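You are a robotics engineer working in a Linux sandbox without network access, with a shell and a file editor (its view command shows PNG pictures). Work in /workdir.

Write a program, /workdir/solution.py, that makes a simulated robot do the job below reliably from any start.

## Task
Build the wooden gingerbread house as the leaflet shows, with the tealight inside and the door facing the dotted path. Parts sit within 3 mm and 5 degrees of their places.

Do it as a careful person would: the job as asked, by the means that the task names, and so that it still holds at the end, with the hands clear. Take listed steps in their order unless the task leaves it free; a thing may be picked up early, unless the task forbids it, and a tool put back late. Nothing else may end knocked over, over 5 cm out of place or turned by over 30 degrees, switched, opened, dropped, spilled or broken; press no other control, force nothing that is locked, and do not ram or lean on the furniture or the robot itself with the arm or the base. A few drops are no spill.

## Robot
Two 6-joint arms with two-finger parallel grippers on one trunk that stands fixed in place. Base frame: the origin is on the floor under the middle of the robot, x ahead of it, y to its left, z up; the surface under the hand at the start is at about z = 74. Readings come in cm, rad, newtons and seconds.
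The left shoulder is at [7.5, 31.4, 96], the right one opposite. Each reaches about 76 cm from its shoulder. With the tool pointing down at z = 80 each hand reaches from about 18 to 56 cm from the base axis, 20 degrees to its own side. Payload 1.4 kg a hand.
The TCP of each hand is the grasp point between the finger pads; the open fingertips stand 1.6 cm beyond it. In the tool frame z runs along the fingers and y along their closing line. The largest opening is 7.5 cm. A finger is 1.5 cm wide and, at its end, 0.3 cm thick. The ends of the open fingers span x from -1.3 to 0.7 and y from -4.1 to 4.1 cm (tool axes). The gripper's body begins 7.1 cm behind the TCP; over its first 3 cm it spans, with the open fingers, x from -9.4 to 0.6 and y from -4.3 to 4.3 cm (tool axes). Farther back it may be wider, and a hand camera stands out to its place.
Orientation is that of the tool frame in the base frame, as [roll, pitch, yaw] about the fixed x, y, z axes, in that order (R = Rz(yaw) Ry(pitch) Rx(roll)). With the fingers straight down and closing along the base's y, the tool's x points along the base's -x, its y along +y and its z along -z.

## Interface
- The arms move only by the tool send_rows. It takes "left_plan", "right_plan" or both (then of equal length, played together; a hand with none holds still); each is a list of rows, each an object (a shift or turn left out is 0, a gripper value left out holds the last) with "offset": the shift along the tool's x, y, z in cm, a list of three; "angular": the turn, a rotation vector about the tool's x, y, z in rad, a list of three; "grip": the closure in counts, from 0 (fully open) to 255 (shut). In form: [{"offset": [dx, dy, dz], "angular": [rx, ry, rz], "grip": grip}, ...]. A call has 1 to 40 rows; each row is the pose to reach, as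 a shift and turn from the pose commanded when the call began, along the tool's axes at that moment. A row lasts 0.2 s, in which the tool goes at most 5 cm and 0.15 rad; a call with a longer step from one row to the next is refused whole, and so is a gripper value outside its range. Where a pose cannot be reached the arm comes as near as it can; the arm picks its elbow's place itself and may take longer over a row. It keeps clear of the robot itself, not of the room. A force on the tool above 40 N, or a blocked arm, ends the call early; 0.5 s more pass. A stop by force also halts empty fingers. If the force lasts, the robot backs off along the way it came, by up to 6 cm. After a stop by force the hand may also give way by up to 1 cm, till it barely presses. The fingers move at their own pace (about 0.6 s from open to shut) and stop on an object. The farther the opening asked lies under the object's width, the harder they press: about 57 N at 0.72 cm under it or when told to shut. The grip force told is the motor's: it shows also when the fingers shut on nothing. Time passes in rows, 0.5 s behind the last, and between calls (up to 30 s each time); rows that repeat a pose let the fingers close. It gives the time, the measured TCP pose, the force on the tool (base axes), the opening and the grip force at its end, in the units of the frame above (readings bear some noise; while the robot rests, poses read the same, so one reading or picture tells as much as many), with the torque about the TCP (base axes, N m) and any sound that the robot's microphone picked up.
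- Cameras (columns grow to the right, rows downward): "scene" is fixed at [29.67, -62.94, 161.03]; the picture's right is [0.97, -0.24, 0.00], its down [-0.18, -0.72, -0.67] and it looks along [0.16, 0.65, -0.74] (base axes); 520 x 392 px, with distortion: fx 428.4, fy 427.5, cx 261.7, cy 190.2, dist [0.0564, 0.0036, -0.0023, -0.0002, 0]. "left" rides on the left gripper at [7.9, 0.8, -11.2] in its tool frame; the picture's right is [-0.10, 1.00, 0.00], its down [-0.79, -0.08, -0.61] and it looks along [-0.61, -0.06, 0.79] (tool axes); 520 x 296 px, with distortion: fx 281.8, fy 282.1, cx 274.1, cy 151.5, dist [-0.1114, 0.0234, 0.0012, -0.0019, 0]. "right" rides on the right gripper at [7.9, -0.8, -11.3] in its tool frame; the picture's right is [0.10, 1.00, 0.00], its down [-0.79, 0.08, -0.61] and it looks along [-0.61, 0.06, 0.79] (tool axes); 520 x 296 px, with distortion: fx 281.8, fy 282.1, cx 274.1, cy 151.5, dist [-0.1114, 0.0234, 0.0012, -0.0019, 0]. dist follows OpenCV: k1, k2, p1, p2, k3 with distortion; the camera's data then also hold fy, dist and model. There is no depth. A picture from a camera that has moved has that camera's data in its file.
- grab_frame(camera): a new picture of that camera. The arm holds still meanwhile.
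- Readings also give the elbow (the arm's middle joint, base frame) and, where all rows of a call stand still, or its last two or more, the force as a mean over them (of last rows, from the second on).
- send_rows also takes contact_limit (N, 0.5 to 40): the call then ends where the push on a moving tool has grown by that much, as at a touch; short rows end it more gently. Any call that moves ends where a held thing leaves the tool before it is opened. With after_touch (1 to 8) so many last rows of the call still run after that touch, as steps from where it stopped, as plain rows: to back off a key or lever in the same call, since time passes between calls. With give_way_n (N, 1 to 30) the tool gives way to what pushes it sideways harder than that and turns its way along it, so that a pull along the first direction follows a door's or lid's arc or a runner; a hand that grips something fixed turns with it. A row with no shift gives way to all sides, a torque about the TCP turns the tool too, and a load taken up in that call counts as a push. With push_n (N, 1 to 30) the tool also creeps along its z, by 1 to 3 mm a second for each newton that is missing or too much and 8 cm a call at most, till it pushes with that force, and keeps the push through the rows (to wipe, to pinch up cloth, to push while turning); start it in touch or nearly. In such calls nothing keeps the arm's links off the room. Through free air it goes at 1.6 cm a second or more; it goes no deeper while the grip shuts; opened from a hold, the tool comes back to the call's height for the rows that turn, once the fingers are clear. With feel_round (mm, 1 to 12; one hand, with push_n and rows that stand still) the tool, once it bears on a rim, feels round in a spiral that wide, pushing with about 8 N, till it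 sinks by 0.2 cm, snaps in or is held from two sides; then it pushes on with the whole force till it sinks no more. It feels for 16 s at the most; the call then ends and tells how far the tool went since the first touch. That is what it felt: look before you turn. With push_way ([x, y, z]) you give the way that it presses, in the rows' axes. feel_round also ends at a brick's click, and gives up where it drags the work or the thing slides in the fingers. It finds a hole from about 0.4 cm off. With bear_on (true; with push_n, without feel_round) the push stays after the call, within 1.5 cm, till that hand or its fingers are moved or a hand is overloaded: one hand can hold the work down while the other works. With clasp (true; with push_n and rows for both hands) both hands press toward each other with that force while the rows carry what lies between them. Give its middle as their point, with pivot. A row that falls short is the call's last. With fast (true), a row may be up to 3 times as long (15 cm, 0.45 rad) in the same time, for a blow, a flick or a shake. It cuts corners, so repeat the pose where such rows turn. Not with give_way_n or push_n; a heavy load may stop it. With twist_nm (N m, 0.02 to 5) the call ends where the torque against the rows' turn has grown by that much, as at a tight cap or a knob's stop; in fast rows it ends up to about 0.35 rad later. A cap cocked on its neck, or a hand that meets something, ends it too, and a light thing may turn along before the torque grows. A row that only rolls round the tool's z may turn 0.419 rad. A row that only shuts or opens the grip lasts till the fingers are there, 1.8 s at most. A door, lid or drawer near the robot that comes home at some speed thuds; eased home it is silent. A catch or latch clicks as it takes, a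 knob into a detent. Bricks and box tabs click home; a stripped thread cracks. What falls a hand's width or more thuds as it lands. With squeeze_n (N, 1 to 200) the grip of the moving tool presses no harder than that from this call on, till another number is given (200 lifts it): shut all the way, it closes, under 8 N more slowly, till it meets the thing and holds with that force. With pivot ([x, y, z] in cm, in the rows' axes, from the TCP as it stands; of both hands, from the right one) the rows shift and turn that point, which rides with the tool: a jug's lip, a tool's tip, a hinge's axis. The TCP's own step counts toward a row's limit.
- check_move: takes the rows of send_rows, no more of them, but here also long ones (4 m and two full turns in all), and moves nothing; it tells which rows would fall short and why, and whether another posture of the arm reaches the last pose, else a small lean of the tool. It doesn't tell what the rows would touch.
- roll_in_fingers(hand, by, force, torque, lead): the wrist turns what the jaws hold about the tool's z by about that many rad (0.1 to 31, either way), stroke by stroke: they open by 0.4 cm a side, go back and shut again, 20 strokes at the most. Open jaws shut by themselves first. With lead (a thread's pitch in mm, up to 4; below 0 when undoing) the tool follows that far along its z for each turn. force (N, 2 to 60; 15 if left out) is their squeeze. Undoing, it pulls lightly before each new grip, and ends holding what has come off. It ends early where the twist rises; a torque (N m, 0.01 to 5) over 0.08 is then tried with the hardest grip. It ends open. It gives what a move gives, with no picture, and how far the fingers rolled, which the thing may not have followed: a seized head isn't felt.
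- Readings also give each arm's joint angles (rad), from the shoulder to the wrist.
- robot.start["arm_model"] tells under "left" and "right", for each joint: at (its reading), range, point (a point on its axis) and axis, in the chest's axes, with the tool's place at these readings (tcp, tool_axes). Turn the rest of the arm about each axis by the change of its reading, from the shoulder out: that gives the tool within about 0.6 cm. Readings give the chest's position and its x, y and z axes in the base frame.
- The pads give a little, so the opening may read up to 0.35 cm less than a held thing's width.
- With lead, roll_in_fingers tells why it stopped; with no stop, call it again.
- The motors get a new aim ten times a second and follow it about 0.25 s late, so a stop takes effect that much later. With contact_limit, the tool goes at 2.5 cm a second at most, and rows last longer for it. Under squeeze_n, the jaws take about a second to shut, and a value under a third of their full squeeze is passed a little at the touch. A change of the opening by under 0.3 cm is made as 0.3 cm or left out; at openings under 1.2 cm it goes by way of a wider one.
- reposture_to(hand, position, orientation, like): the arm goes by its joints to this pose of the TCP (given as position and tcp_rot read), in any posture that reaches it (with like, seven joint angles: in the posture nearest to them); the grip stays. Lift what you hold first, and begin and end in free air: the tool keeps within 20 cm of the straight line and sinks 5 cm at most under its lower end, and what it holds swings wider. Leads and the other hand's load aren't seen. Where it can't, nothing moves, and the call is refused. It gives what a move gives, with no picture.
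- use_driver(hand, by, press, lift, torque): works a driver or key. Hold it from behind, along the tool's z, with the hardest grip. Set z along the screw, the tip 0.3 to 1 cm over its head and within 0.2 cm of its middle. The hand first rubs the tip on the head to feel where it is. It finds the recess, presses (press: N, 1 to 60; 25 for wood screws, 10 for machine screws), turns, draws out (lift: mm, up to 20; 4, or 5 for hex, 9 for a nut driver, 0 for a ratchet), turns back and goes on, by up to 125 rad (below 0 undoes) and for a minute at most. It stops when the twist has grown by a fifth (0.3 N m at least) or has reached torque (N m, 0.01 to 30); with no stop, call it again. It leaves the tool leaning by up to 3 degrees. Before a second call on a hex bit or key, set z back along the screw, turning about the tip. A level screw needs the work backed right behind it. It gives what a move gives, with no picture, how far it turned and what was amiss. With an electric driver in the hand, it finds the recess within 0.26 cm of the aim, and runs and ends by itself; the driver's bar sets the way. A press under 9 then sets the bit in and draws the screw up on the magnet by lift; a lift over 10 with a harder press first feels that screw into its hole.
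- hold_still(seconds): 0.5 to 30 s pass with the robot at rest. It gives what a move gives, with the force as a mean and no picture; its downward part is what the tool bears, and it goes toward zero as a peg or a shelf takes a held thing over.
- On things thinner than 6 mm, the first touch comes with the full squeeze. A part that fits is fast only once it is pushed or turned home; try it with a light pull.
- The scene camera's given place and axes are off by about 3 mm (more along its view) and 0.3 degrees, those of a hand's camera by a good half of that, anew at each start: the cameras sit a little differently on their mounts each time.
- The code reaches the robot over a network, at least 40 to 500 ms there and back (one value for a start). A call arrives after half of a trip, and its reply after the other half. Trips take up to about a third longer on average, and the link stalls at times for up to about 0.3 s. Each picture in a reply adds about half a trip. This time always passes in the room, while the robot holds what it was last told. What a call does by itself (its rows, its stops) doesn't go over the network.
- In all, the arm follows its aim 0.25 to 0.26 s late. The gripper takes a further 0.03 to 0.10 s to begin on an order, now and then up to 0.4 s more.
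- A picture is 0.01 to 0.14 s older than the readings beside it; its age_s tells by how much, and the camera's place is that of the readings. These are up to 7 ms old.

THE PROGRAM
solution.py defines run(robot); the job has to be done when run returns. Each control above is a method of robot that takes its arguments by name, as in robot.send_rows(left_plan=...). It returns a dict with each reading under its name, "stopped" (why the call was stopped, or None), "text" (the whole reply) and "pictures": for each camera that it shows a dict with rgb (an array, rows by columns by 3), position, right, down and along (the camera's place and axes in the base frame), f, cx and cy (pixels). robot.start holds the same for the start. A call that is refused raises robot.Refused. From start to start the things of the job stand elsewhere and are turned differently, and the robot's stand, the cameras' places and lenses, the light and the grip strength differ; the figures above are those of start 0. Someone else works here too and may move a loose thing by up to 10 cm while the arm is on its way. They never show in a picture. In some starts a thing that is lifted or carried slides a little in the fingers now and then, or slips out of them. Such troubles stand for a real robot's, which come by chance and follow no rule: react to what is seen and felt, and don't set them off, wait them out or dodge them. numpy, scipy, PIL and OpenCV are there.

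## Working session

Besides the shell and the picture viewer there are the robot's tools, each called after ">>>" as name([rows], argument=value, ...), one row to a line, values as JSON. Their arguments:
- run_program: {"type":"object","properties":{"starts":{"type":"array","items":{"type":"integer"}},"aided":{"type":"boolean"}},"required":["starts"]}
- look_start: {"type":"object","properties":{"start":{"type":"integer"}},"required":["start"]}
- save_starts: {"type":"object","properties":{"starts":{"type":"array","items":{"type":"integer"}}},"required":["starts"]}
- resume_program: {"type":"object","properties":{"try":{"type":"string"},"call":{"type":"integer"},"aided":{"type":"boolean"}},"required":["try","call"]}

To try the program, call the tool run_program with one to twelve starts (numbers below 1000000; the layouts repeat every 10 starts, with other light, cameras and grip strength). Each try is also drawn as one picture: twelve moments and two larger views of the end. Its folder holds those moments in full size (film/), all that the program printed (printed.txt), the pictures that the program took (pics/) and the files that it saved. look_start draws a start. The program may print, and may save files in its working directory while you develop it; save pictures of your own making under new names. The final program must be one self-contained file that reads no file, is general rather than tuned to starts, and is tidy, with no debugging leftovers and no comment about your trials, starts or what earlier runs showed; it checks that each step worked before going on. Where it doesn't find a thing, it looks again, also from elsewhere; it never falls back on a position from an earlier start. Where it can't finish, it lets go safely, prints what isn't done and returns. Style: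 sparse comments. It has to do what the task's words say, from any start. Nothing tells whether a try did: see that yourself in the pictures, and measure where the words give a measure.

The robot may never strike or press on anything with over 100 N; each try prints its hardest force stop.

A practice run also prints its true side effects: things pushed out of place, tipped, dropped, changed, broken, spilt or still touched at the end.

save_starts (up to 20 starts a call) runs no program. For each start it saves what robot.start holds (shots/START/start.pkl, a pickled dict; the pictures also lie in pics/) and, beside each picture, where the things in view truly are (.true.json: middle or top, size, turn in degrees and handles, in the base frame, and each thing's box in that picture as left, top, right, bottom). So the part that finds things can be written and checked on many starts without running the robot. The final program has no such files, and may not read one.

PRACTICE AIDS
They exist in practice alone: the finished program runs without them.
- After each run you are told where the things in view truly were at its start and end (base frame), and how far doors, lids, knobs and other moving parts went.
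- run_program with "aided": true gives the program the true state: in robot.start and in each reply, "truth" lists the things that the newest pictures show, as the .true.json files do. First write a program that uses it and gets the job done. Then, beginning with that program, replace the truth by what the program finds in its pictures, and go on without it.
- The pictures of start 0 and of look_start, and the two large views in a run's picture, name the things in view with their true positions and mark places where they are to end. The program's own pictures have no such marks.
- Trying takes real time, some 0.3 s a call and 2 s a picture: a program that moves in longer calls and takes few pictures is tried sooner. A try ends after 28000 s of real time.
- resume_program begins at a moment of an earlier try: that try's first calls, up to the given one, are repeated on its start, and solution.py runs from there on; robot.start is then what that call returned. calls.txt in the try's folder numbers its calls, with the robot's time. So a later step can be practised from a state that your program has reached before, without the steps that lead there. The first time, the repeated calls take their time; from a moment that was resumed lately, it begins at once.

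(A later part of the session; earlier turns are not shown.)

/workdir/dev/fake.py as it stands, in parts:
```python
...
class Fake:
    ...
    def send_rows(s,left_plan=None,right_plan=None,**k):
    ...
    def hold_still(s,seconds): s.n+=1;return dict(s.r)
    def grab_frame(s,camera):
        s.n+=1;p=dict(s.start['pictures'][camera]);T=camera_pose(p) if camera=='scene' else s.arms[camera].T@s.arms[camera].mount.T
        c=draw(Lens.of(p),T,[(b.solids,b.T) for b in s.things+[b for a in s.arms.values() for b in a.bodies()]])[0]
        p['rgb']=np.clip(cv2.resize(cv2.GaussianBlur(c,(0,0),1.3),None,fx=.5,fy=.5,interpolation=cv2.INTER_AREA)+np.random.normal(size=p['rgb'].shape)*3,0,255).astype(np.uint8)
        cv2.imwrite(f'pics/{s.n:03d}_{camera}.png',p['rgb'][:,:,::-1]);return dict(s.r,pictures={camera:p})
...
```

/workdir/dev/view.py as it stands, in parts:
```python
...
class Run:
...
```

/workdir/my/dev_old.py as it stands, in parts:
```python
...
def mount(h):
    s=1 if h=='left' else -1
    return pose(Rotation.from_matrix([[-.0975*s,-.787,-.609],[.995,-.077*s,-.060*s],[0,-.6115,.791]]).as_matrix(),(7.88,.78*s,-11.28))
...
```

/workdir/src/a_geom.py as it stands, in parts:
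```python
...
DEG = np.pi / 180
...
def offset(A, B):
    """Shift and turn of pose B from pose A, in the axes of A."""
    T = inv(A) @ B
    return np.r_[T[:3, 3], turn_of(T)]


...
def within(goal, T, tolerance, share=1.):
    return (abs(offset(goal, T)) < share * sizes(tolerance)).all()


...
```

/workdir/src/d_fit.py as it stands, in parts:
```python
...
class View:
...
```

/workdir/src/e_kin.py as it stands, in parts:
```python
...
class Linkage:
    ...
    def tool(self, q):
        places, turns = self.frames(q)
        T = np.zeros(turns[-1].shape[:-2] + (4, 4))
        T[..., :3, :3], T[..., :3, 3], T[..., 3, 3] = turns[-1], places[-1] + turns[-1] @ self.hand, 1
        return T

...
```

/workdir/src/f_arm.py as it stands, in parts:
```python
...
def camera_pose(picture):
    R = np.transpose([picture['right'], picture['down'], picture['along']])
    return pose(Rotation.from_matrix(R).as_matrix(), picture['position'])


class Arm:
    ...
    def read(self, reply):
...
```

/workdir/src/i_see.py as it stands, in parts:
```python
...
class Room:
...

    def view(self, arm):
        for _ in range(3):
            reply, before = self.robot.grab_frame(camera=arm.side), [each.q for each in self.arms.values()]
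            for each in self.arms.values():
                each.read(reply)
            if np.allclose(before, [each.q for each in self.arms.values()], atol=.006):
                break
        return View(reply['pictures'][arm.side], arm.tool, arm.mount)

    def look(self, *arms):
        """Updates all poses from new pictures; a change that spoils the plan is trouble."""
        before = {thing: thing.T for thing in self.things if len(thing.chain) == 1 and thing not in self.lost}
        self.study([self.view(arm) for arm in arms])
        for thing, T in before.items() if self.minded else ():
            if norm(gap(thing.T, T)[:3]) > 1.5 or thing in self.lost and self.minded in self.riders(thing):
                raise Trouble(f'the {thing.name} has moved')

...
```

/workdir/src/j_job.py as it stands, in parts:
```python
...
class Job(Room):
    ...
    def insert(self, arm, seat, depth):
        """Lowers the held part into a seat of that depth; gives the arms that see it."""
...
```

```bash
cd /workdir && cat dev/hook.py dev/build.py dev/er.py dev/view.py dev/fake.py
```

```text
# ================================================================ development only
import pickle, time, traceback, os, sys
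np.set_printoptions(precision=2, suppress=True, linewidth=200)
LOG = open('log.txt', 'w', buffering=1)
T0 = time.time()
def say(*a): print('%5.0f c%-4d' % (time.time() - T0, PROXY.count if PROXY else 0), *a, file=LOG)
PROXY = None
SNAPS = open('snaps.pkl', 'wb')
class Proxy:
    def __init__(s, robot): s.robot, s.count, s.start, s.Refused, s.truth, s.pics = robot, 0, robot.start, robot.Refused, {}, []
    def __getattr__(s, name):
        def call(**k):
            s.count += 1
            r = getattr(s.robot, name)(**k)
            if name == 'grab_frame':
                c = k['camera']; s.pics.append((s.count, c, {a: b for a, b in r['pictures'][c].items() if a != 'rgb'})); s.last_truth = r.get('truth')
            elif r.get('stopped') or any('out of reach' in x for x in r): say('STOP', name, r.get('stopped'), [x for x in r if 'out of reach' in x])
            extra = [x for x in r if 'sound' in x or 'heard' in x]
            if extra: say('SOUND', {x: r[x] for x in extra})
            return r
        return call
ARM_KEYS = 'drag sag bias doubt q slack aim width reading way_out'.split()
def snapshot(job):
    frames = {a.tool: a.side for a in job.arms.values()}; frames.update({t.frame: i for i, t in enumerate(job.things)})
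    return pickle.loads(pickle.dumps(dict(
        arms={n: dict({k: getattr(a, k) for k in ARM_KEYS}, tool=a.tool.T, mount=a.mount.T, held=job.things.index(a.held) if a.held else None) for n, a in job.arms.items()},
        things=[dict(name=t.name, T=t.frame.T, under=frames[t.chain[0]] if len(t.chain) > 1 else None, play=t.play, home=t.home, depth=t.depth, origin=t.origin, edges=t.edges, matched=t.matched) for t in job.things],
        built=[job.things.index(t) for t in job.built], lost=[job.things.index(t) for t in job.lost])))
def restore(job, s):
    job.things = [Thing(t['name']) for t in s['things']]; job.base, job.holder = job.things[:2] or (0, 0)
    for t, d in zip(job.things, s['things']):
        u = d['under']; t.play, t.home, t.depth, t.origin, t.frame.T = d['play'], d['home'], d['depth'], d.get('origin'), d['T']
        if u is not None: t.chain = (job.arms[u].tool if isinstance(u, str) else job.things[u].frame, t.frame)
    for n, d in s['arms'].items():
        a = job.arms[n]
        for k in ARM_KEYS: setattr(a, k, d[k].copy() if hasattr(d.get(k), 'copy') else d.get(k))
        a.tool.T, a.mount.T, a.held = d['tool'], d['mount'], None if d['held'] is None else job.things[d['held']]
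    job.built, job.lost = [job.things[i] for i in s['built']], [job.things[i] for i in s.get('lost', [])]
def six(v): return '[%s]' % ' '.join(['%.2f' % x for x in v[:3]] + ['%.1f' % (x / DEG) for x in v[3:]])
def wrap(cls, name, before=None, after=None):
    old = getattr(cls, name)
    def new(self, *a, **k):
        x = before(self, *a, **k) if before else None
        r = old(self, *a, **k)
        if after: after(self, x, r, *a, **k)
        return r
    setattr(cls, name, new)
def after_study(job, before, r, views, *a, **k):
    pics = [next(x for x in PROXY.pics[::-1] if job.arms[x[1]].tool is v.chain[0]) for v in views]
    pickle.dump(dict(kind='look', call=PROXY.count, pics=pics, before=before, after=snapshot(job)), SNAPS); SNAPS.flush()
    say('  look', '+'.join(c[0] for n, c, p in pics), ' '.join('%s:%d/%d' % (t.name[:2], t.matched, t.edges) for t in job.things if t.edges > 40 and t not in job.riders(*job.lost)),
        '|', ' '.join(a.side[0] + six(a.tool.moved()) for a in job.arms.values() if any(c == a.side for n, c, p in pics)),
        *['| held' + six(offset(before['things'][job.things.index(a.held)]['T'], a.held.frame.T)) for a in job.arms.values() if a.held], *['LOST ' + t.name for t in job.lost])
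wrap(Room, 'study', lambda job, *a, **k: snapshot(job), after_study)
_within = within
def within(goal, T, tolerance, share=1.):
    r = _within(goal, T, tolerance, share)
    who = sys._getframe(1).f_code.co_name
    if who in ('align', 'sits'): say('    ' + who, six(offset(goal, T)), 'ok' if r else '')
    return r
wrap(Job, 'pick', lambda job, arm, part, taken: say('PICK', arm.side, part.name, part.T[:3, 3], 'tool z', (part.T @ taken)[:3, 2]))
wrap(Job, 'place', lambda job, arm, *a: say('PLACE', arm.held.name))
wrap(Job, 'put_back', lambda job, arm, *a: say('!PUT BACK', arm.held.name))
wrap(Job, 'watch', None, lambda job, x, r, arm, *a: say('  watcher', len(r), (job.other(arm).T @ job.other(arm).mount.T)[:3, 3], (job.other(arm).T @ job.other(arm).mount.T)[:3, 2]))
wrap(Arm, 'jaws', None, lambda arm, x, r, w: say('  jaws', arm.side, w, '->', arm.width, arm.reply[arm.side + '_gripper_force']))
wrap(Arm, 'travel', None, lambda arm, x, r, stops, **k: stops and say('  travel', arm.side, len(stops), 'to', arm.T[:3, 3], 'qerr', ((arm.q - stops[-1]) * 1000).round().astype(int)))
wrap(Arm, 'slide', lambda arm, goal, **k: offset(goal, arm.T), lambda arm, x, r, goal, **k: say('    slide', six(x), '->', six(offset(goal, arm.T)), 'F', arm.reply[arm.side + '_force'], 'w', arm.width))
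wrap(Arm, 'feel', lambda arm, way: say('  !FEEL'))
def after_seat(job, x, r, name, place):
    for a in job.arms.values():
        if a.held and getattr(job, '_told', None) != PROXY.count and PROXY.pics[-1][0] == PROXY.count: job._told = PROXY.count; say('    part', six(offset(r, a.held.T)))
wrap(Job, 'seat', None, after_seat)
def after_follow(arm, x, r, path, free=True):
    pickle.dump(dict(kind='move', side=arm.side, call=PROXY.count, free=free, q0=x[0], drag=x[1], sag=x[2], slack=x[3], path=np.array(path), q1=arm.q, aim=arm.aim, force=arm.reply[arm.side + '_force'], held=arm.held.name if arm.held else None), SNAPS)
wrap(Arm, 'follow', lambda arm, *a, **k: (arm.q.copy(), arm.drag.copy(), arm.sag.copy(), arm.slack), after_follow)
wrap(Arm, 'find_mount', None, lambda arm, x, r, p: say('  mount', arm.side, six(arm.mount.moved())))
wrap(Job, 'relay', lambda job, f, l, least: say('RELAY', least))
wrap(Job, 'begin', lambda job: mark(job, -1))
wrap(Job, 'build', lambda job, *a: mark(job, len(job.built)), lambda job, *a: report(job))
wrap(Job, 'recover', lambda job: pickle.dump(dict(kind='state', call=PROXY.count, after=snapshot(job)), SNAPS))
wrap(Room, 'seek', lambda job, v, t: t.T, lambda job, x, r, v, t: r and say('  %sfound' % '!'[:int(x[2, 3] > 1)], t.name, x[:2, 3], '->', t.T[:2, 3], '%.1f' % heading(t.T)))
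wrap(Room, 'gone', None, lambda job, x, r, v, t: r and say('  !gone', t.name, t.matched, t.edges))
wrap(Room, 'follow_slip', lambda job, v, p: (p.frame.T, p.matched), lambda job, x, r, v, p: x[0] is p.frame.T or say('  !slip', six(offset(x[0], p.frame.T)), x[1], '->', p.matched))
wrap(Trouble, '__init__', lambda e, *a: say('!TROUBLE', *a))
def mark(job, step):
    pickle.dump(dict(kind='step', step=step, call=PROXY.count, after=snapshot(job), **({'start': dict(PROXY.start)} if not hasattr(job, '_marked') else {})), SNAPS); SNAPS.flush()
    job._marked = 1; say('STEP', step)
def report(job):
    say('   built', ' '.join(t.name[:2] + six(offset(t.home, t.frame.T)) for t in job.built[-3:]))
experiment = run
def run(robot):
    global PROXY
    PROXY = Proxy(robot)
    try: experiment(PROXY)
    except Exception: say('!CRASH', traceback.format_exc()); print('crash')
    say('END')
def resumed(robot):
    import base64
    d = pickle.loads(base64.b64decode(RESUME)); start = d['start']
    for p in start['pictures'].values(): p['rgb'] = np.zeros(p['rgb'], np.uint8)
    class Still:
        def reposture_to(s, **k): return start
    still = Still(); still.start = start; robot.start = start
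    job = Job(still); job.robot = robot; robot.count = d['call']
    for a in job.arms.values(): a.robot = robot
    restore(job, d['after']); mark(job, -1)
    return job
"""build.py [experiment.py [RUN CALL]]"""
import sys,glob,pickle,base64
src=''.join(open(f).read() for f in sorted(glob.glob('/workdir/src/*.py')))
if len(sys.argv)>1:
    src+=open('/workdir/dev/hook.py').read()+open(sys.argv[1]).read()
if len(sys.argv)>2:
    recs=[]
    with open(glob.glob(f'/workdir/runs/{sys.argv[2]}*')[0]+'/snaps.pkl','rb') as f:
        try:
            while 1:recs.append(pickle.load(f))
        except EOFError:pass
    start=[r for r in recs if 'start' in r][0]['start'];start.pop('truth',0)
    for p in start['pictures'].values():p['rgb']=p['rgb'].shape
    r=[r for r in recs if r['call']==int(sys.argv[3]) and 'after' in r][-1]
    src+='RESUME=%r\n'%base64.b64encode(pickle.dumps(dict(start=start,after=r['after'],call=r['call'])))
compile(src,'s','exec')
open('/workdir/solution.py','w').write(src)
def experiment(robot):
    job=resumed(robot)
    for step in STEPS[len(job.built):]: job.build(*step)
    job.leave()
import sys,os,pickle,glob
os.environ.setdefault('OMP_NUM_THREADS','1')
sys.path.insert(0,'/workdir')
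from my.dev import *
_h=open('/workdir/dev/hook.py').read()
exec(_h[_h.index('ARM_KEYS ='):_h.index('def wrap(')])
class Run:
    def __init__(s,name):
        s.dir=glob.glob(f'/workdir/runs/{name}*')[0] if not name.startswith('/') else name;s.recs=[]
        with open(s.dir+'/snaps.pkl','rb') as f:
            try:
                while 1:s.recs.append(pickle.load(f))
            except EOFError:pass
        s.looks={r['call']:r for r in s.recs if r['kind']=='look'}
        s.start=[r for r in s.recs if 'start' in r][0]['start']
        class R:
            start=s.start
            class Refused(Exception):pass
            def reposture_to(x,**k):return s.start
        s.job=Job(R())
    def pic(s,n,c,p):
        if not hasattr(s,'files'):
            fs=sorted((f for f in glob.glob(s.dir+'/pics/*.png') if int(os.path.basename(f).split('_')[0])),key=lambda f:int(os.path.basename(f).split('_')[0]))
            off=0
            ns=[int(l.split()[0]) for l in open(s.dir+'/calls.txt') if 'grab_frame' in l][-len(fs):];s.files=dict(zip(ns,fs))
            if len(ns)!=len(fs):print('pictures',len(ns),len(fs))
        f=s.files[n];assert c in f[-10:]
        return dict(p,rgb=cv2.imread(f)[:,:,::-1])
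    def load(s,call,when='after'):
        r=s.looks[call];j=s.job;restore(j,r[when])
        return [View(s.pic(n,c,p),j.arms[c].tool,j.arms[c].mount) for n,c,p in r['pics']]
    def show(s,calls,out='/tmp/v.png',k=2,when='after',dots=False,cols=2,crop=None,refit=False):
        ims=[];lab=[]
        for c in calls:
            vs=s.load(c,'before' if refit else when)
            if refit: s.job.study(vs)
            B=s.job.bodies()
            for v,(n,cam,p) in zip(vs,s.looks[c]['pics']):
                sets=None
                if dots:
                    sets=edge_sets([v],B)
                    for e in sets:e.match(2)
                im=overlay(v,B,k,sets)
                if crop:
                    held=[a.held for a in s.job.arms.values() if a.held]
                    t=held[0] if held else s.job.built[-1]
                    u=(v.pixels(t.corners().mean(0))+.5)*k;u=np.array(im.shape[1::-1])-u
                    im=cv2.getRectSubPix(im,(crop,crop*3//4),tuple(map(float,u)))
                ims.append(im[::-1,::-1].copy() if cam=='scene' else im);lab.append(f'{n} {cam}')
        mont(ims,cols,out,1,lab)
if __name__=='__main__':
    kw=dict(a.split('=') for a in sys.argv[3:]);Run(sys.argv[1]).show(eval(sys.argv[2]+','),**{k:eval(v) for k,v in kw.items()})
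"""python dev/fake.py START : runs solution.py on a kinematic stand-in, in /tmp/fake"""
import sys,os,pickle
import numpy as np
S=int(sys.argv[1]);os.makedirs(f'/tmp/fake{S}/pics',exist_ok=True);os.chdir(f'/tmp/fake{S}')
G={};exec(compile(open('/workdir/solution.py').read(),'/workdir/solution.py','exec'),G)
exec(open('/workdir/dev/truths.py').read(),G)
G['LAYOUT']=S%10
globals().update({k:v for k,v in G.items() if not k.startswith('__')})
class Fake:
    class Refused(Exception): pass
    def __init__(s):
        s.start=pickle.load(open(f'/workdir/shots/{S}/start.pkl','rb'));s.r=dict(s.start);s.r.pop('pictures');s.n=0
        s.arms={};rng=np.random.default_rng(S)
        s.things=[Thing(n) for n,T in TRUTHS[S%10]]
        for t,(n,T) in zip(s.things,TRUTHS[S%10]): t.frame.T=np.array(T)
        for h in('left','right'):
            a=Arm.__new__(Arm);a.anchor=lambda:None;Arm.__init__(a,s,h);a.bias[:6]=rng.normal(size=6)*.025;a.bias[6:9]=-(a.T[:3,3]-a.linkage.tool(a.q)[:3,3])+rng.normal(size=3)*.4
            s.arms[h]=a;a.cmd=a.linkage.tool(a.q);a.tool.T=a.T
    def put(s,h,T):
        a=s.arms[h];a.cmd=T;q=a.linkage.joints(T);assert np.isfinite(q).all()
        a.q=q;a.tool.T=a.T;full=np.zeros(7);full[JOINTS]=q;s.r[h+'_joint angles']=full.tolist();s.r[h+'_position']=T[:3,3].tolist();s.r[h+'_tcp_rot']=Rotation.from_matrix(T[:3,:3]).as_euler('xyz').tolist()
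    def reposture_to(s,hand,position,orientation,like=None):
        s.n+=1;s.put(hand,pose(Rotation.from_euler('xyz',orientation).as_matrix(),position));return dict(s.r)
    def send_rows(s,left_plan=None,right_plan=None,**k):
        s.n+=1
        for h,rows in(('left',left_plan),('right',right_plan)):
            if not rows: continue
            a=s.arms[h];assert len(rows)<=40;r=rows[-1];s.put(h,a.cmd@pose(turn(r['angular']),r['offset']))
            if 'grip' in r:
                w=7.5*(1-r['grip']/255)
                if a.held and w>a.width: a.held.put(None,ON_TABLE);a.held=None
                for t in s.things:
                    if t.name in PINCH and w<.3 and norm(apply(t.T,(0,0,PINCH[t.name][0]))-apply(a.T,(0,0,1.35)))<2.2:
                        a.held=t;t.put(a.tool,IN_HAND);w=PINCH[t.name][1]-.1
                a.width=s.r[h+'_width']=w
        return dict(s.r)
    def hold_still(s,seconds): s.n+=1;return dict(s.r)
    def grab_frame(s,camera):
        s.n+=1;p=dict(s.start['pictures'][camera]);T=camera_pose(p) if camera=='scene' else s.arms[camera].T@s.arms[camera].mount.T
        c=draw(Lens.of(p),T,[(b.solids,b.T) for b in s.things+[b for a in s.arms.values() for b in a.bodies()]])[0]
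        p['rgb']=np.clip(cv2.resize(cv2.GaussianBlur(c,(0,0),1.3),None,fx=.5,fy=.5,interpolation=cv2.INTER_AREA)+np.random.normal(size=p['rgb'].shape)*3,0,255).astype(np.uint8)
        cv2.imwrite(f'pics/{s.n:03d}_{camera}.png',p['rgb'][:,:,::-1]);return dict(s.r,pictures={camera:p})
f=Fake();G['run'](f)
print(S,' '.join('%s %.2f'%(t.name[:2],min(norm((inv(f.things[0].T)@t.T-p)[:3,3]) for n,p,d in STEPS if n==t.name)) for t in f.things[2:]))
```

```bash
cd /workdir && cat > solution.py <<'EOF'
def run(robot):
    r = robot.grab_frame(camera='left')
    print({k: (v if k != 'pictures' else {c: {a: b for a, b in p.items() if a != 'rgb'} for c, p in v.items()}) for k, v in r.items()})
    r = robot.hold_still(seconds=.5)
    print(list(r))
    r = robot.send_rows(left_plan=[{}])
    print(list(r), list(r.get('pictures', {})))
EOF
```

```text
(no output)
```

>>> run_program(starts=[110])

```text
start 110: the program ran to its end; ended at 2 s after 3 calls; force stops 0; side effects: none; picture: runs/017_start110/film.png
truly, at the start (base frame, cm): snowy house base middle [57.7, 2.3, 77.8], turned -84.0 degrees; door gable middle [59.1, 37.8, 81.0], turned -82.0 degrees; window gable middle [60.6, 26.3, 81.0], turned -82.0 degrees; side wall middle [54.3, 37.2, 77.9], turned -82.0 degrees; side wall middle [55.8, 25.7, 77.9], turned -82.0 degrees; roof panel middle [51.6, -17.4, 75.2], turned -88.0 degrees; roof panel middle [51.2, -29.5, 75.2], turned -91.0 degrees; ridge bar middle [67.7, -18.0, 75.2], turned -12.0 degrees; chimney middle [62.7, -34.8, 75.6], turned -100.0 degrees; battery tealight middle [42.5, 11.2, 75.8], turned -111.0 degrees; wooden fir middle [36.4, 19.5, 77.1], turned -61.0 degrees; wooden fir middle [44.5, 29.1, 77.1], turned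 -108.0 degrees; striped lamp post middle [49.1, 35.8, 77.1], turned -84.0 degrees
truly, at the end (base frame, cm): snowy house base middle [57.7, 2.3, 77.8], turned -84.0 degrees; door gable middle [59.1, 37.8, 81.0], turned -82.0 degrees; window gable middle [60.6, 26.3, 81.0], turned -82.0 degrees; side wall middle [54.3, 37.2, 77.9], turned -82.0 degrees; side wall middle [55.8, 25.7, 77.9], turned -82.0 degrees; roof panel middle [51.6, -17.4, 75.2], turned -88.0 degrees; roof panel middle [51.2, -29.5, 75.2], turned -91.0 degrees; ridge bar middle [67.7, -18.0, 75.2], turned -12.0 degrees; chimney middle [62.7, -34.8, 75.6], turned -100.0 degrees; battery tealight middle [42.5, 11.2, 75.8], turned -111.0 degrees; wooden fir middle [36.4, 19.5, 77.1], turned -61.0 degrees; wooden fir middle [44.5, 29.1, 77.1], turned -108.0 degrees; striped lamp post middle [49.1, 35.8, 77.1], turned -84.0 degrees
{'stopped': None, 'text': 'taken', 'taken': '', 'pictures': {'left': {'position': array([ 15.22,  50.75, 113.08]), 'right': array([0.0868, 0.9962, 0.0075]), 'down': array([ 0.7926, -0.0736,  0.6052]), 'along': array([ 0.6035, -0.0466, -0.7961]), 'f': 281.8, 'cx': 274.1, 'cy': 151.5, 'fy': 282.1, 'dist': array([-0.1114,  0.0234,  0.0012, -0.0019,  0.    ]), 'model': 'radial', 'age_s': 0.028}}}
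['stopped', 'text', 'time_s', 'left_position', 'left_tcp_rot', 'left_force', 'left_mean force', 'left_torque', 'left_width', 'left_gripper_force', 'left_joint angles', 'left_elbow', 'right_position', 'right_tcp_rot', 'right_force', 'right_mean force', 'right_torque', 'right_width', 'right_gripper_force', 'right_joint angles', 'right_elbow', 'chest position', 'chest axes', 'pictures']
['stopped', 'text', 'time_s', 'left_position', 'left_tcp_rot', 'left_force', 'left_mean force', 'left_torque', 'left_width', 'left_gripper_force', 'left_joint angles', 'left_elbow', 'right_position', 'right_tcp_rot', 'right_force', 'right_mean force', 'right_torque', 'right_width', 'right_gripper_force', 'right_joint angles', 'right_elbow', "left joints allow a turn about the tool's z of", 'chest position', 'chest axes', 'pictures'] []
```

```bash
cd /workdir && python - <<'EOF'
import re
p='src/i_see.py';s=open(p).read()
a=s.index("    def view(self, arm):");b=s.index("    def look(self, *arms):")
s=s[:a]+'''    def view(self, arm):
        """A picture, taken once the hand has come to rest."""
        for _ in range(4):
            picture = self.robot.grab_frame(camera=arm.side)['pictures'][arm.side]
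            if within(arm.reading @ arm.mount.prior, camera_pose(picture), (.05, .05, .05, .12, .12, .12)):
                break
            arm.read(self.robot.hold_still(seconds=.5))
        return View(picture, arm.tool, arm.mount)

'''+s[b:]
open(p,'w').write(s)
EOF
python dev/build.py dev/e0.py
```

```text
(no output)
```

>>> run_program(starts=[120])

```text
start 120: the program ran to its end; ended at 1924 s after 1562 calls; force stops 0; side effects: none; picture: runs/018_start120/film.png
truly, at the start (base frame, cm): snowy house base middle [57.7, 2.4, 77.8], turned -84.0 degrees; door gable middle [59.1, 37.8, 81.0], turned -82.0 degrees; window gable middle [60.6, 26.3, 81.0], turned -82.0 degrees; side wall middle [54.3, 37.2, 77.9], turned -82.0 degrees; side wall middle [55.8, 25.7, 77.9], turned -82.0 degrees; roof panel middle [51.6, -17.4, 75.2], turned -88.0 degrees; roof panel middle [51.2, -29.5, 75.2], turned -91.0 degrees; ridge bar middle [67.7, -17.9, 75.2], turned -12.0 degrees; chimney middle [62.7, -34.8, 75.6], turned -100.0 degrees; battery tealight middle [42.5, 11.2, 75.8], turned -110.0 degrees; wooden fir middle [36.4, 19.5, 77.1], turned -61.0 degrees; wooden fir middle [44.5, 29.1, 77.1], turned -108.0 degrees; striped lamp post middle [49.1, 35.9, 77.1], turned -84.0 degrees
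truly, at the end (base frame, cm): snowy house base middle [57.7, 2.4, 77.8], turned -84.0 degrees; door gable middle [55.5, 2.1, 81.8], turned -84.0 degrees; side wall middle [60.9, -1.8, 78.7], turned 6.0 degrees; side wall middle [60.0, 7.1, 78.7], turned 6.0 degrees; roof panel middle [60.1, 7.0, 84.2], turned 96.0 degrees; roof panel middle [60.9, -1.7, 84.2], turned -84.0 degrees; ridge bar middle [60.6, 2.7, 87.6], turned 96.0 degrees; chimney middle [60.6, 2.7, 89.1], turned 3.0 degrees; wooden fir middle [51.4, -5.4, 78.7], turned -26.0 degrees; wooden fir middle [49.8, 8.7, 78.7], turned -130.0 degrees; striped lamp post middle [49.2, 4.5, 78.7], turned 34.0 degrees
```

View /workdir/runs/018_start120/film.png

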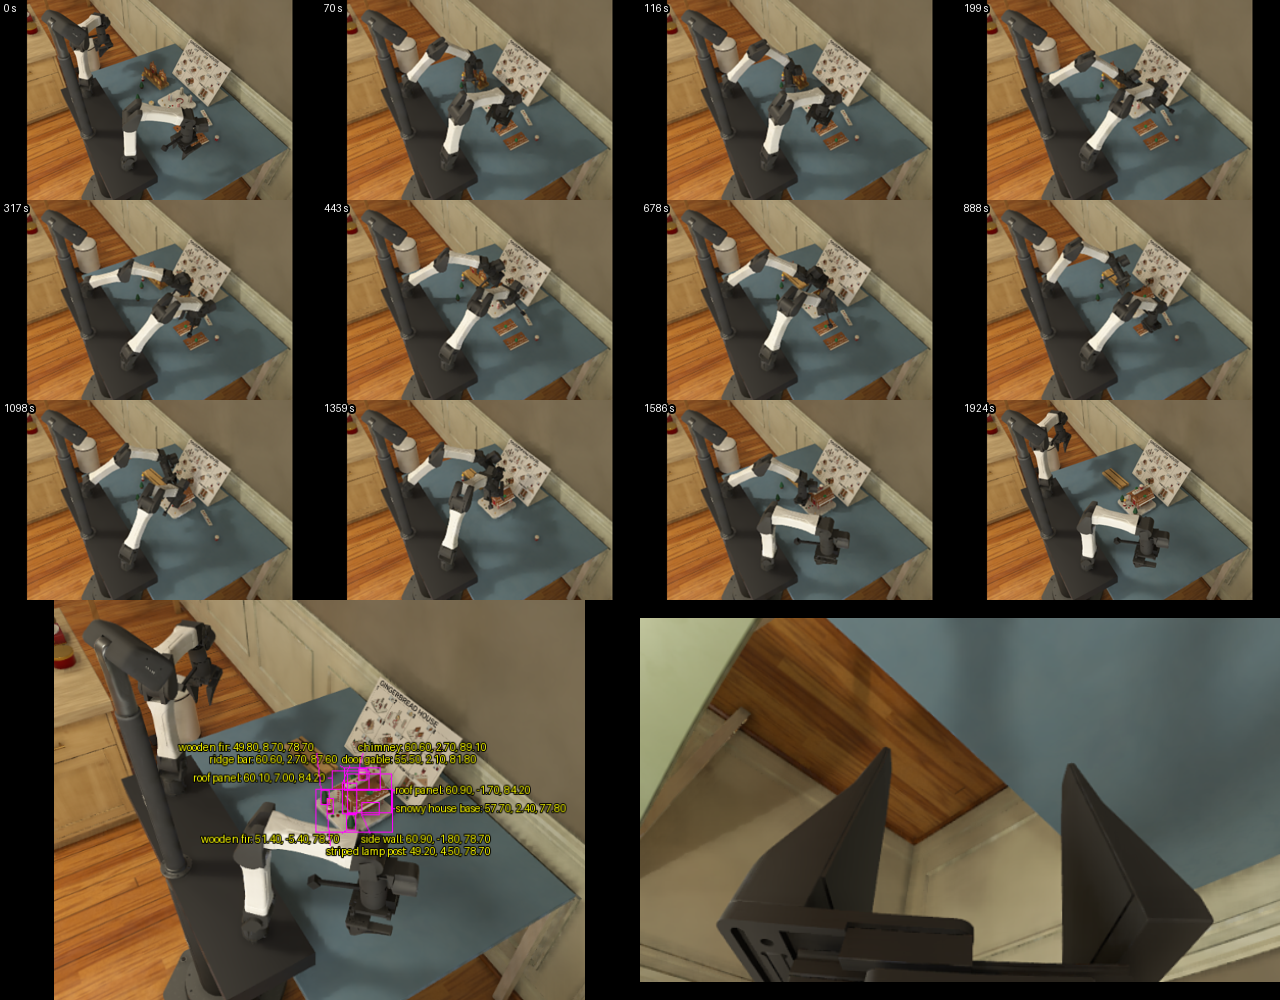

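```bash
cd /workdir; cat runs/018_start120/printed.txt; grep -E '!|STEP|PICK|PLACE|RELAY|built|END|STOP|SOUND' runs/018_start120/log.txt | cut -c1-170
```

```text
    1 c2    STEP -1
   10 c6      !found base [61.38  3.92] -> [61.47 -0.17] -88.2
   50 c27   STEP 0
   50 c27   PICK left tealight [42.46 10.83 74.  ] tool z [-0.25 -0.66 -0.71]
   68 c69     !gone tealight 6 172
   69 c69   !TROUBLE the tealight has moved
   73 c72     !found tealight [42.23 10.52] -> [42.49 10.82] -44.6
   73 c72   PICK left tealight [42.49 10.82 74.  ] tool z [ 0.62 -0.35 -0.71]
   83 c84   PLACE tealight
  119 c139     built te[0.06 0.06 0.10 0.3 -0.1 0.1]
  119 c139  STEP 1
  119 c139  PICK left side wall [54.07 36.9  74.8 ] tool z [ 0.16 -0.75 -0.64]
  136 c167  PLACE side wall
  191 c252     built te[0.00 0.02 0.04 0.2 -0.1 0.0] si[0.04 0.01 0.00 0.3 -0.3 -0.2]
  191 c252  STEP 2
  192 c253  PICK left side wall [55.64 25.6  74.8 ] tool z [ 0.11 -0.56 -0.82]
  207 c280  PLACE side wall
  296 c442     built te[0.00 0.02 0.02 -0.1 -0.1 0.0] si[-0.01 -0.02 0.03 -0.1 -0.1 -0.2] si[0.05 -0.00 0.02 -0.4 0.2 -0.1]
  296 c442  STEP 3
  297 c443  PICK left window gable [60.46 26.33 74.8 ] tool z [ 0.83  0.11 -0.55]
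  311 c473  PLACE window gable
  360 c567     built si[0.03 -0.00 0.01 -0.1 0.1 -0.1] si[0.04 -0.01 0.02 0.1 0.1 0.0] wi[0.01 -0.02 0.03 -0.4 -0.3 -0.0]
  360 c567  STEP 4
  360 c568  PICK left door gable [58.85 37.69 74.8 ] tool z [ 0.62  0.09 -0.78]
  370 c583  PLACE door gable
  405 c626     built si[-0.01 -0.01 0.03 0.1 -0.1 -0.1] wi[0.02 -0.00 0.01 -0.1 0.0 -0.1] do[-0.02 -0.01 0.03 -0.1 0.0 -0.2]
  405 c626  STEP 5
  406 c627  PICK right roof panel [ 51.42 -29.87  74.  ] tool z [ 0.48 -0.13 -0.87]
  415 c644  PLACE roof panel
  442 c682     built wi[-0.01 0.00 0.02 -0.1 -0.1 0.0] do[-0.01 -0.01 0.00 0.0 -0.0 0.2] ro[0.10 0.06 0.02 0.2 -0.2 -0.0]
  442 c682  STEP 6
  443 c683  RELAY -inf
  448 c683  PICK right roof panel [ 51.78 -17.63  74.  ] tool z [-0.  0. -1.]
  489 c779  PICK left roof panel [ 27.05 -11.88  74.  ] tool z [-0.  0. -1.]
  511 c827  PLACE roof panel
  580 c956     built do[0.02 -0.02 0.02 -0.3 0.1 0.1] ro[0.10 0.07 0.04 -0.1 -0.1 0.5] ro[0.10 -0.20 0.06 -0.3 -0.0 -0.1]
  580 c956  STEP 7
  580 c957  RELAY -inf
  585 c957  PICK right ridge bar [ 67.86 -18.19  74.  ] tool z [ 0.64  0.04 -0.77]
  620 c1017 PICK left ridge bar [ 27.18 -19.83  74.  ] tool z [ 0.17 -0.62 -0.77]
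  625 c1023   !gone ridge bar 25 341
  626 c1023   !found ridge bar [ 27.31 -19.58] -> [ 27.44 -20.53] 60.8
  640 c1049 PLACE ridge bar
  673 c1105    built ro[0.15 0.03 0.04 0.0 -0.2 0.1] ro[0.07 -0.04 0.01 0.4 0.2 -0.2] ri[-0.00 0.13 -0.00 0.0 -0.5 0.4]
  673 c1105 STEP 8
  673 c1106 PICK right chimney [ 63.   -35.21  74.  ] tool z [ 0.31 -0.7  -0.64]
  702 c1180 PLACE chimney
  743 c1237    built ro[0.08 -0.10 0.06 0.3 -0.1 -0.2] ri[-0.13 0.11 0.04 0.1 -0.7 0.3] ch[-0.14 0.13 0.08 0.3 0.0 0.0]
  743 c1237 STEP 9
  743 c1237 PICK left lamp post [48.75 35.58 74.  ] tool z [ 0. -0. -1.]
  762 c1282 PLACE lamp post
  814 c1366    built ri[0.01 0.08 0.06 -0.3 -0.1 -0.2] ch[0.00 0.00 0.00 -0.0 0.0 -0.0] la[0.02 0.01 -0.01 0.7 -0.1 -0.3]
  814 c1366 STEP 10
  815 c1367 PICK right fir [36.14 19.08 74.  ] tool z [ 0.55  0.17 -0.82]
  838 c1401 PLACE fir
  875 c1448   !FEEL
  886 c1449 STOP send_rows stopped in row 3 (right hand): it sank and bears again, or is held from two sides; the commanded pose is now the measured one []
  898 c1470    built ch[0.00 0.00 0.00 0.0 -0.0 0.0] la[0.01 -0.00 -0.02 0.1 -0.0 -0.0] fi[-0.00 -0.00 0.04 -0.1 -0.1 -0.7]
  898 c1470 STEP 11
  899 c1470 PICK left fir [44.02 28.99 74.  ] tool z [ 0.61 -0.19 -0.77]
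  914 c1493 PLACE fir
  945 c1536   !FEEL
  948 c1537 STOP send_rows stopped in row 3 (left hand): it sank and bears again, or is held from two sides; the commanded pose is now the measured one []
  960 c1560    built la[0.03 0.02 -0.02 -0.1 -0.1 0.0] fi[0.02 0.01 0.02 -0.1 0.1 0.0] fi[-0.02 -0.02 0.04 0.1 0.1 0.1]
  963 c1562 END
```

```bash
cd /workdir && sed -n 1,75p runs/018_start120/log.txt | cut -c1-210
```

```text
    1 c2    STEP -1
    2 c3      travel left 1 to [31.47 17.98 99.78] qerr [  2  13  -5  -1 -11   0]
    5 c4      found base [0. 0.] -> [61.38  3.92] -81.1
    6 c5      travel right 1 to [ 31.33 -18.06  99.68] qerr [ 2 10  3 -1 -9 -2]
   10 c6      !found base [61.38  3.92] -> [61.47 -0.17] -88.2
   10 c6      travel left 1 to [31.47 17.98 99.78] qerr [ -1  13  -5  -1 -11   0]
   11 c9      mount left [0.14 -0.04 0.44 -0.1 0.1 0.1]
   14 c9      found holder [0. 0.] -> [57.14 31.5 ] -82.1
   18 c9      found tealight [0. 0.] -> [42.55 10.77] 98.9
   19 c9      found lamp post [0. 0.] -> [48.78 35.53] 22.9
   20 c9      found fir [0. 0.] -> [44.29 28.73] -17.1
   20 c9      found fir [0. 0.] -> [36.26 19.03] 122.5
   22 c9      found ridge bar [0. 0.] -> [ 67.92 -18.32] -11.4
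   23 c9      look l ba:239/263 ho:182/201 te:72/72 la:91/96 fi:68/71 fi:49/56 ri:63/64 si:125/137 si:101/112 do:171/175 wi:117/117 | l[0.10 -0.23 -0.04 0.7 1.7 2.5] LOST roof panel LOST roof panel LOST chimney
   25 c10     travel left 1 to [36.88 15.53 94.19] qerr [-1 -3 -5  0 -5  2]
   26 c11     mount left [0.15 -0.06 0.44 -0.1 0.1 0.1]
   29 c11     look l ba:212/252 ho:113/118 te:95/95 ri:42/48 si:198/227 do:106/109 wi:255/259 | l[0.16 0.21 0.11 -0.3 0.8 0.4] LOST roof panel LOST roof panel LOST chimney
   30 c12     travel left 1 to [35.76 27.46 95.89] qerr [-3  0  5 -1  8  0]
   31 c13     mount left [0.14 -0.06 0.44 -0.1 0.1 0.1]
   35 c13     look l ba:240/267 ho:171/197 te:69/70 la:116/121 fi:64/74 fi:71/76 ri:45/50 si:178/194 si:56/76 do:245/245 | l[-0.06 -0.03 -0.13 -0.1 -0.6 -0.4] LOST roof panel LOST roof panel LOST chimney
   35 c13     travel right 1 to [ 31.33 -18.06  99.68] qerr [-1 10  3 -1 -9 -2]
   37 c16     mount right [-0.01 0.06 0.28 -0.1 0.1 0.1]
   39 c16     found roof panel [0. 0.] -> [ 51.32 -29.9 ] -90.4
   42 c16     found roof panel [0. 0.] -> [ 51.64 -17.82] -87.4
   43 c16     found chimney [0. 0.] -> [ 62.77 -35.04] 143.8
   43 c16     look r ba:243/275 ro:282/288 ro:293/293 fi:48/57 ch:62/64 | r[0.16 -0.04 0.05 -0.8 -2.7 -4.5]
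   44 c17     travel right 1 to [ 36.83 -15.45  93.92] qerr [-1  9 -9  6 -8  1]
   47 c25     mount right [-0.01 0.06 0.28 -0.1 0.1 0.2]
   48 c25     look r ba:236/275 ro:86/86 ro:291/296 te:65/66 fi:46/54 fi:70/82 ri:109/109 ch:92/95 | r[0.24 -0.11 0.03 0.2 0.5 -0.2]
   49 c26     travel right 1 to [ 35.86 -27.43  96.01] qerr [-4 -6  7 -6 10  8]
   49 c27     mount right [-0.01 0.06 0.28 -0.1 0.1 0.2]
   50 c27     look r ba:209/242 ro:293/307 ro:285/286 fi:51/58 ch:83/87 | r[0.05 -0.26 -0.03 0.2 -0.6 0.2]
   50 c27   STEP 0
   50 c27   PICK left tealight [42.46 10.83 74.  ] tool z [-0.25 -0.66 -0.71]
   51 c28     jaws left 5.35 -> 5.41 0.0
   52 c29     travel left 1 to [44.76 16.32 81.3 ] qerr [ 6 -3 -4 -1  6 -2]
   55 c37     look l ba:281/303 ro:114/114 ro:103/106 te:61/127 fi:168/210 | l[0.07 0.45 -0.13 0.1 0.3 0.2]
   56 c38       slide [0.27 0.66 -3.91 0.0 0.9 0.7] -> [0.18 -0.22 0.23 0.4 -0.1 -0.2] F [0.4, -0.9, -1.0] w 5.41
   60 c48     look l ba:245/309 ro:88/88 ro:123/123 te:51/151 fi:141/273 | l[0.09 -0.06 -0.05 0.1 0.1 0.0]
   60 c48       align [0.17 -0.11 -0.09 0.1 0.1 0.9] 
   63 c57     look l ba:250/304 ro:78/78 ro:96/98 te:59/147 fi:156/289 | l[0.01 0.00 -0.05 0.0 0.1 -0.0]
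   63 c57       align [0.14 0.05 -0.11 -0.2 -0.2 1.5] ok
   64 c58       slide [0.14 0.05 -3.61 -0.2 -0.2 1.5] -> [-0.21 -0.14 0.00 -0.2 -0.1 0.2] F [-6.0, 0.0, 1.7] w 5.41
   68 c69     !gone tealight 6 172
   69 c69     look l ba:214/284 ro:74/78 ro:78/81 fi:79/175 | l[0.01 0.01 -0.08 0.1 0.1 -0.2] LOST tealight
   69 c69   !TROUBLE the tealight has moved
   69 c70       slide [-0.02 -0.06 3.53 -0.0 -0.3 0.4] -> [0.19 -0.24 0.23 0.2 -0.1 -0.4] F [0.1, -0.2, -1.8] w 5.41
   71 c71     travel left 1 to [ 31.52  18.18 100.3 ] qerr [ 5 -9 -4 -4  2 -3]
   73 c72     !found tealight [42.23 10.52] -> [42.49 10.82] -44.6
   73 c72     look l ba:233/257 ho:214/249 ro:97/97 ro:76/76 te:69/69 la:84/88 fi:64/68 fi:46/57 si:135/150 si:91/113 do:244/246 wi:172/173 | l[0.01 -0.16 -0.03 -0.1 0.2 0.2]
   73 c72   PICK left tealight [42.49 10.82 74.  ] tool z [ 0.62 -0.35 -0.71]
   73 c72     jaws left 5.35 -> 5.41 0.0
   74 c73     travel left 1 to [37.48 13.69 81.17] qerr [-2  3 -6  8 -6 -2]
   75 c74     look l ba:188/257 ho:125/128 ro:134/134 ro:132/135 te:114/133 fi:136/136 si:220/220 wi:165/165 | l[0.38 -0.07 -0.18 0.1 0.3 0.5]
   76 c75       slide [0.49 -0.05 -3.73 0.5 0.6 0.4] -> [0.15 -0.03 -0.04 0.1 0.3 -0.0] F [-0.6, 0.8, 0.6] w 5.41
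   78 c79     look l ba:191/264 ho:93/102 ro:100/102 ro:157/157 te:114/152 fi:217/221 si:184/185 wi:75/83 | l[0.05 0.04 -0.06 -0.0 0.1 0.1]
   78 c79       align [0.08 0.08 -0.09 0.1 0.1 0.2] ok
   79 c80       slide [0.08 0.08 -3.59 0.1 0.1 0.2] -> [-0.05 -0.02 -0.04 -0.1 0.1 -0.0] F [0.2, 0.1, 0.2] w 5.41
   80 c81     look l ba:196/269 ro:95/100 ro:147/148 te:85/174 fi:220/247 | l[0.06 0.01 0.02 -0.0 0.1 0.2]
   80 c81       align [-0.00 -0.02 -0.01 -0.1 0.1 0.1] ok
   81 c82     jaws left 0 -> 3.52 57.1
   82 c83       slide [1.06 -0.00 1.06 0.0 0.0 0.0] -> [-0.05 0.00 0.08 -0.0 -0.3 -0.0] F [0.6, 0.2, -1.4] w 3.52
   83 c84     look l ba:180/259 ro:105/111 ro:161/164 te:109/153 fi:161/176 | l[0.08 0.00 0.01 0.1 0.1 0.1] | held[0.02 -0.02 -0.00 0.3 -0.1 0.0]
   83 c84   PLACE tealight
   83 c84       part [-10.31 -16.78 -0.18 0.4 -0.2 39.0]
   86 c85     travel right 1 to [ 25.04 -49.07 102.27] qerr [ 0 -5 -6  5  5  0]
   89 c86     travel left 4 to [59.78  2.49 80.25] qerr [ 0 -5  1 -2  6  8]
   89 c86     jaws right 7.5 -> 7.49 0.1
   94 c87     travel right 1 to [ 61.54 -17.61  86.8 ] qerr [  7 -11   6  -4   0  -6]
   94 c87     watcher 2 [ 60.5  -27.96  95.45] [ 0.06  0.79 -0.6 ]
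   99 c98     look l+r ba:498/614 ro:131/139 ro:565/591 te:25/94 ri:178/187 ch:44/66 | l[0.16 0.12 0.08 -0.1 0.5 -0.0] r[0.02 0.18 0.12 -0.4 0.2 0.1] | held[0.00 0.01 0.03 -0.0 -0.0 -0.0]
  100 c99       slide [-1.02 -0.17 -0.84 -0.2 0.1 -0.4] -> [-0.24 0.04 -0.18 -0.0 -0.1 0.0] F [-1.9, 0.7, 0.9] w 3.52
  107 c111    look l+r ba:510/607 ro:134/141 ro:480/515 te:28/88 ri:168/178 ch:42/72 | l[0.04 -0.02 0.03 0.1 0.1 0.0] r[-0.03 -0.03 -0.01 -0.1 0.0 0.0] | held[-0.02 -0.03 -0.02 0.2 -0.1 -0.0]
  107 c111      align [-0.03 -0.02 0.12 0.1 -0.2 0.1] ok
  108 c112      slide [-0.79 0.00 -0.86 -0.0 -0.2 -0.2] -> [-0.24 0.04 -0.07 -0.1 -0.4 -0.1] F [0.4, 0.8, 0.3] w 3.52
```

```bash
cd /workdir && cat /tmp/run.sh; cat > /tmp/t.py <<'EOF'
import sys;sys.path.insert(0,'/workdir/dev')
from view import *
r=Run('018')
out=[]
for c,l in r.looks.items():
    for n,cam,p in l['pics']:
        a=l['before']['arms'][cam];A=r.job.arms[cam]
        o=offset(a['reading']@A.mount.prior,camera_pose(p));o[3:]/=DEG
        o2=offset(A.linkage.tool(a['q'])@A.mount.prior,camera_pose(p));o2[3:]/=DEG
        out.append(np.r_[n,cam=='left',o,o2,p['age_s']])
out=np.array(out);np.set_printoptions(precision=3,suppress=True,linewidth=200)
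for s in (0,1):
    x=out[out[:,1]==s];print(len(x),x[:,2:].mean(0),x[:,2:].std(0),abs(x[:,2:]-np.median(x[:,2:],0)).max(0),sep='\n')
print(out[:16])
EOF
/tmp/run.sh /tmp/t.py; sed -n 28,58p runs/018_start120/calls.txt | tr '\n' ';'
```

```text
#!/bin/bash
cd /workdir; export OMP_NUM_THREADS=1 OPENBLAS_NUM_THREADS=1; python -c "import sys;sys.argv=sys.argv[1:];exec(open(sys.argv[0]).read())" "$@"
129
[0.031 0.043 0.016 0.066 0.068 0.011 0.026 0.031 0.002 0.087 0.079 0.016 0.113]
[0.029 0.016 0.022 0.072 0.053 0.055 0.042 0.029 0.035 0.083 0.057 0.059 0.009]
[0.075 0.057 0.074 0.185 0.169 0.154 0.101 0.089 0.136 0.197 0.124 0.174 0.017]
137
[ 0.018  0.001  0.009 -0.057  0.066 -0.033  0.012  0.003  0.028 -0.059  0.057 -0.037  0.113]
[0.024 0.018 0.02  0.073 0.05  0.07  0.037 0.035 0.031 0.08  0.056 0.077 0.01 ]
[0.091 0.049 0.052 0.198 0.132 0.231 0.117 0.089 0.127 0.193 0.177 0.205 0.018]
[[ 9.     1.     0.002 -0.015  0.009 -0.049  0.015  0.067 -0.008  0.013  0.004 -0.128  0.045  0.063  0.101]
 [11.     1.     0.024  0.008 -0.    -0.087  0.075 -0.083 -0.003  0.022  0.028 -0.12  -0.03  -0.037  0.119]
 [13.     1.     0.012 -0.001 -0.003 -0.072  0.056 -0.012  0.029  0.004  0.003 -0.121  0.053  0.003  0.102]
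 [16.     0.     0.033  0.019  0.007  0.07   0.074  0.021  0.045  0.013  0.005  0.043  0.099  0.07   0.124]
 [24.     0.     0.061  0.043  0.006  0.181  0.035  0.054  0.017  0.012 -0.017  0.109  0.035  0.05   0.096]
 [27.     0.     0.022  0.028  0.014  0.085  0.069  0.082  0.026  0.02  -0.025  0.016  0.066 -0.013  0.11 ]
 [36.     1.     0.025  0.001  0.049 -0.18   0.042  0.04   0.055  0.014  0.034 -0.084  0.095 -0.013  0.103]
 [47.     1.     0.035  0.016  0.021 -0.167  0.141  0.025  0.032 -0.011  0.051 -0.211  0.047 -0.008  0.107]
 [56.     1.     0.04   0.006  0.03  -0.158  0.056  0.041  0.061  0.045  0.043 -0.141  0.047 -0.009  0.113]
 [68.     1.     0.048 -0.01   0.049 -0.19   0.024  0.084  0.106  0.027  0.092 -0.186  0.042  0.087  0.121]
 [72.     1.     0.038 -0.016  0.018 -0.062 -0.013  0.012  0.     0.015 -0.009 -0.053 -0.007  0.015  0.128]
 [74.     1.     0.038 -0.033  0.016 -0.079  0.023 -0.1    0.005 -0.032  0.02  -0.009  0.013 -0.079  0.111]
 [79.     1.     0.002  0.033  0.027 -0.048  0.04  -0.101 -0.043  0.027  0.052 -0.111 -0.012 -0.114  0.1  ]
 [81.     1.     0.    -0.001  0.017 -0.003  0.031 -0.09   0.023 -0.006  0.069 -0.074  0.055 -0.086  0.128]
 [84.     1.     0.018 -0.032  0.004 -0.084  0.114 -0.04  -0.002 -0.004  0.032 -0.05  -0.026 -0.061  0.11 ]
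 [90.     1.     0.019 -0.013  0.001 -0.04   0.094 -0.09   0.023  0.001  0.022 -0.044  0.05  -0.09   0.103]]
28 65.2 s send_rows;29 70.2 s send_rows;30 70.3 s grab_frame;31 71.4 s hold_still;32 71.5 s grab_frame;33 72.5 s hold_still;34 72.6 s grab_frame;35 73.7 s hold_still;36 73.8 s grab_frame;37 74.9 s hold_still;38 78.7 s send_rows;39 81.3 s send_rows;40 83.5 s send_rows;41 83.5 s grab_frame;42 84.6 s hold_still;43 84.7 s grab_frame;44 85.8 s hold_still;45 86.0 s grab_frame;46 87.1 s hold_still;47 87.1 s grab_frame;48 88.2 s hold_still;49 91.1 s send_rows;50 91.1 s grab_frame;51 92.2 s hold_still;52 92.3 s grab_frame;53 93.4 s hold_still;54 93.5 s grab_frame;55 94.6 s hold_still;56 94.6 s grab_frame;57 95.7 s hold_still;58 99.3 s send_rows;
```

```bash
cd /workdir && sed -i 's/(.05, .05, .05, .12, .12, .12)/(.14, .14, .14, .35, .35, .35)/' src/i_see.py && python dev/view.py 018 37,57,69,81 k=1.5 dots=1
```

```text
(no output)
```

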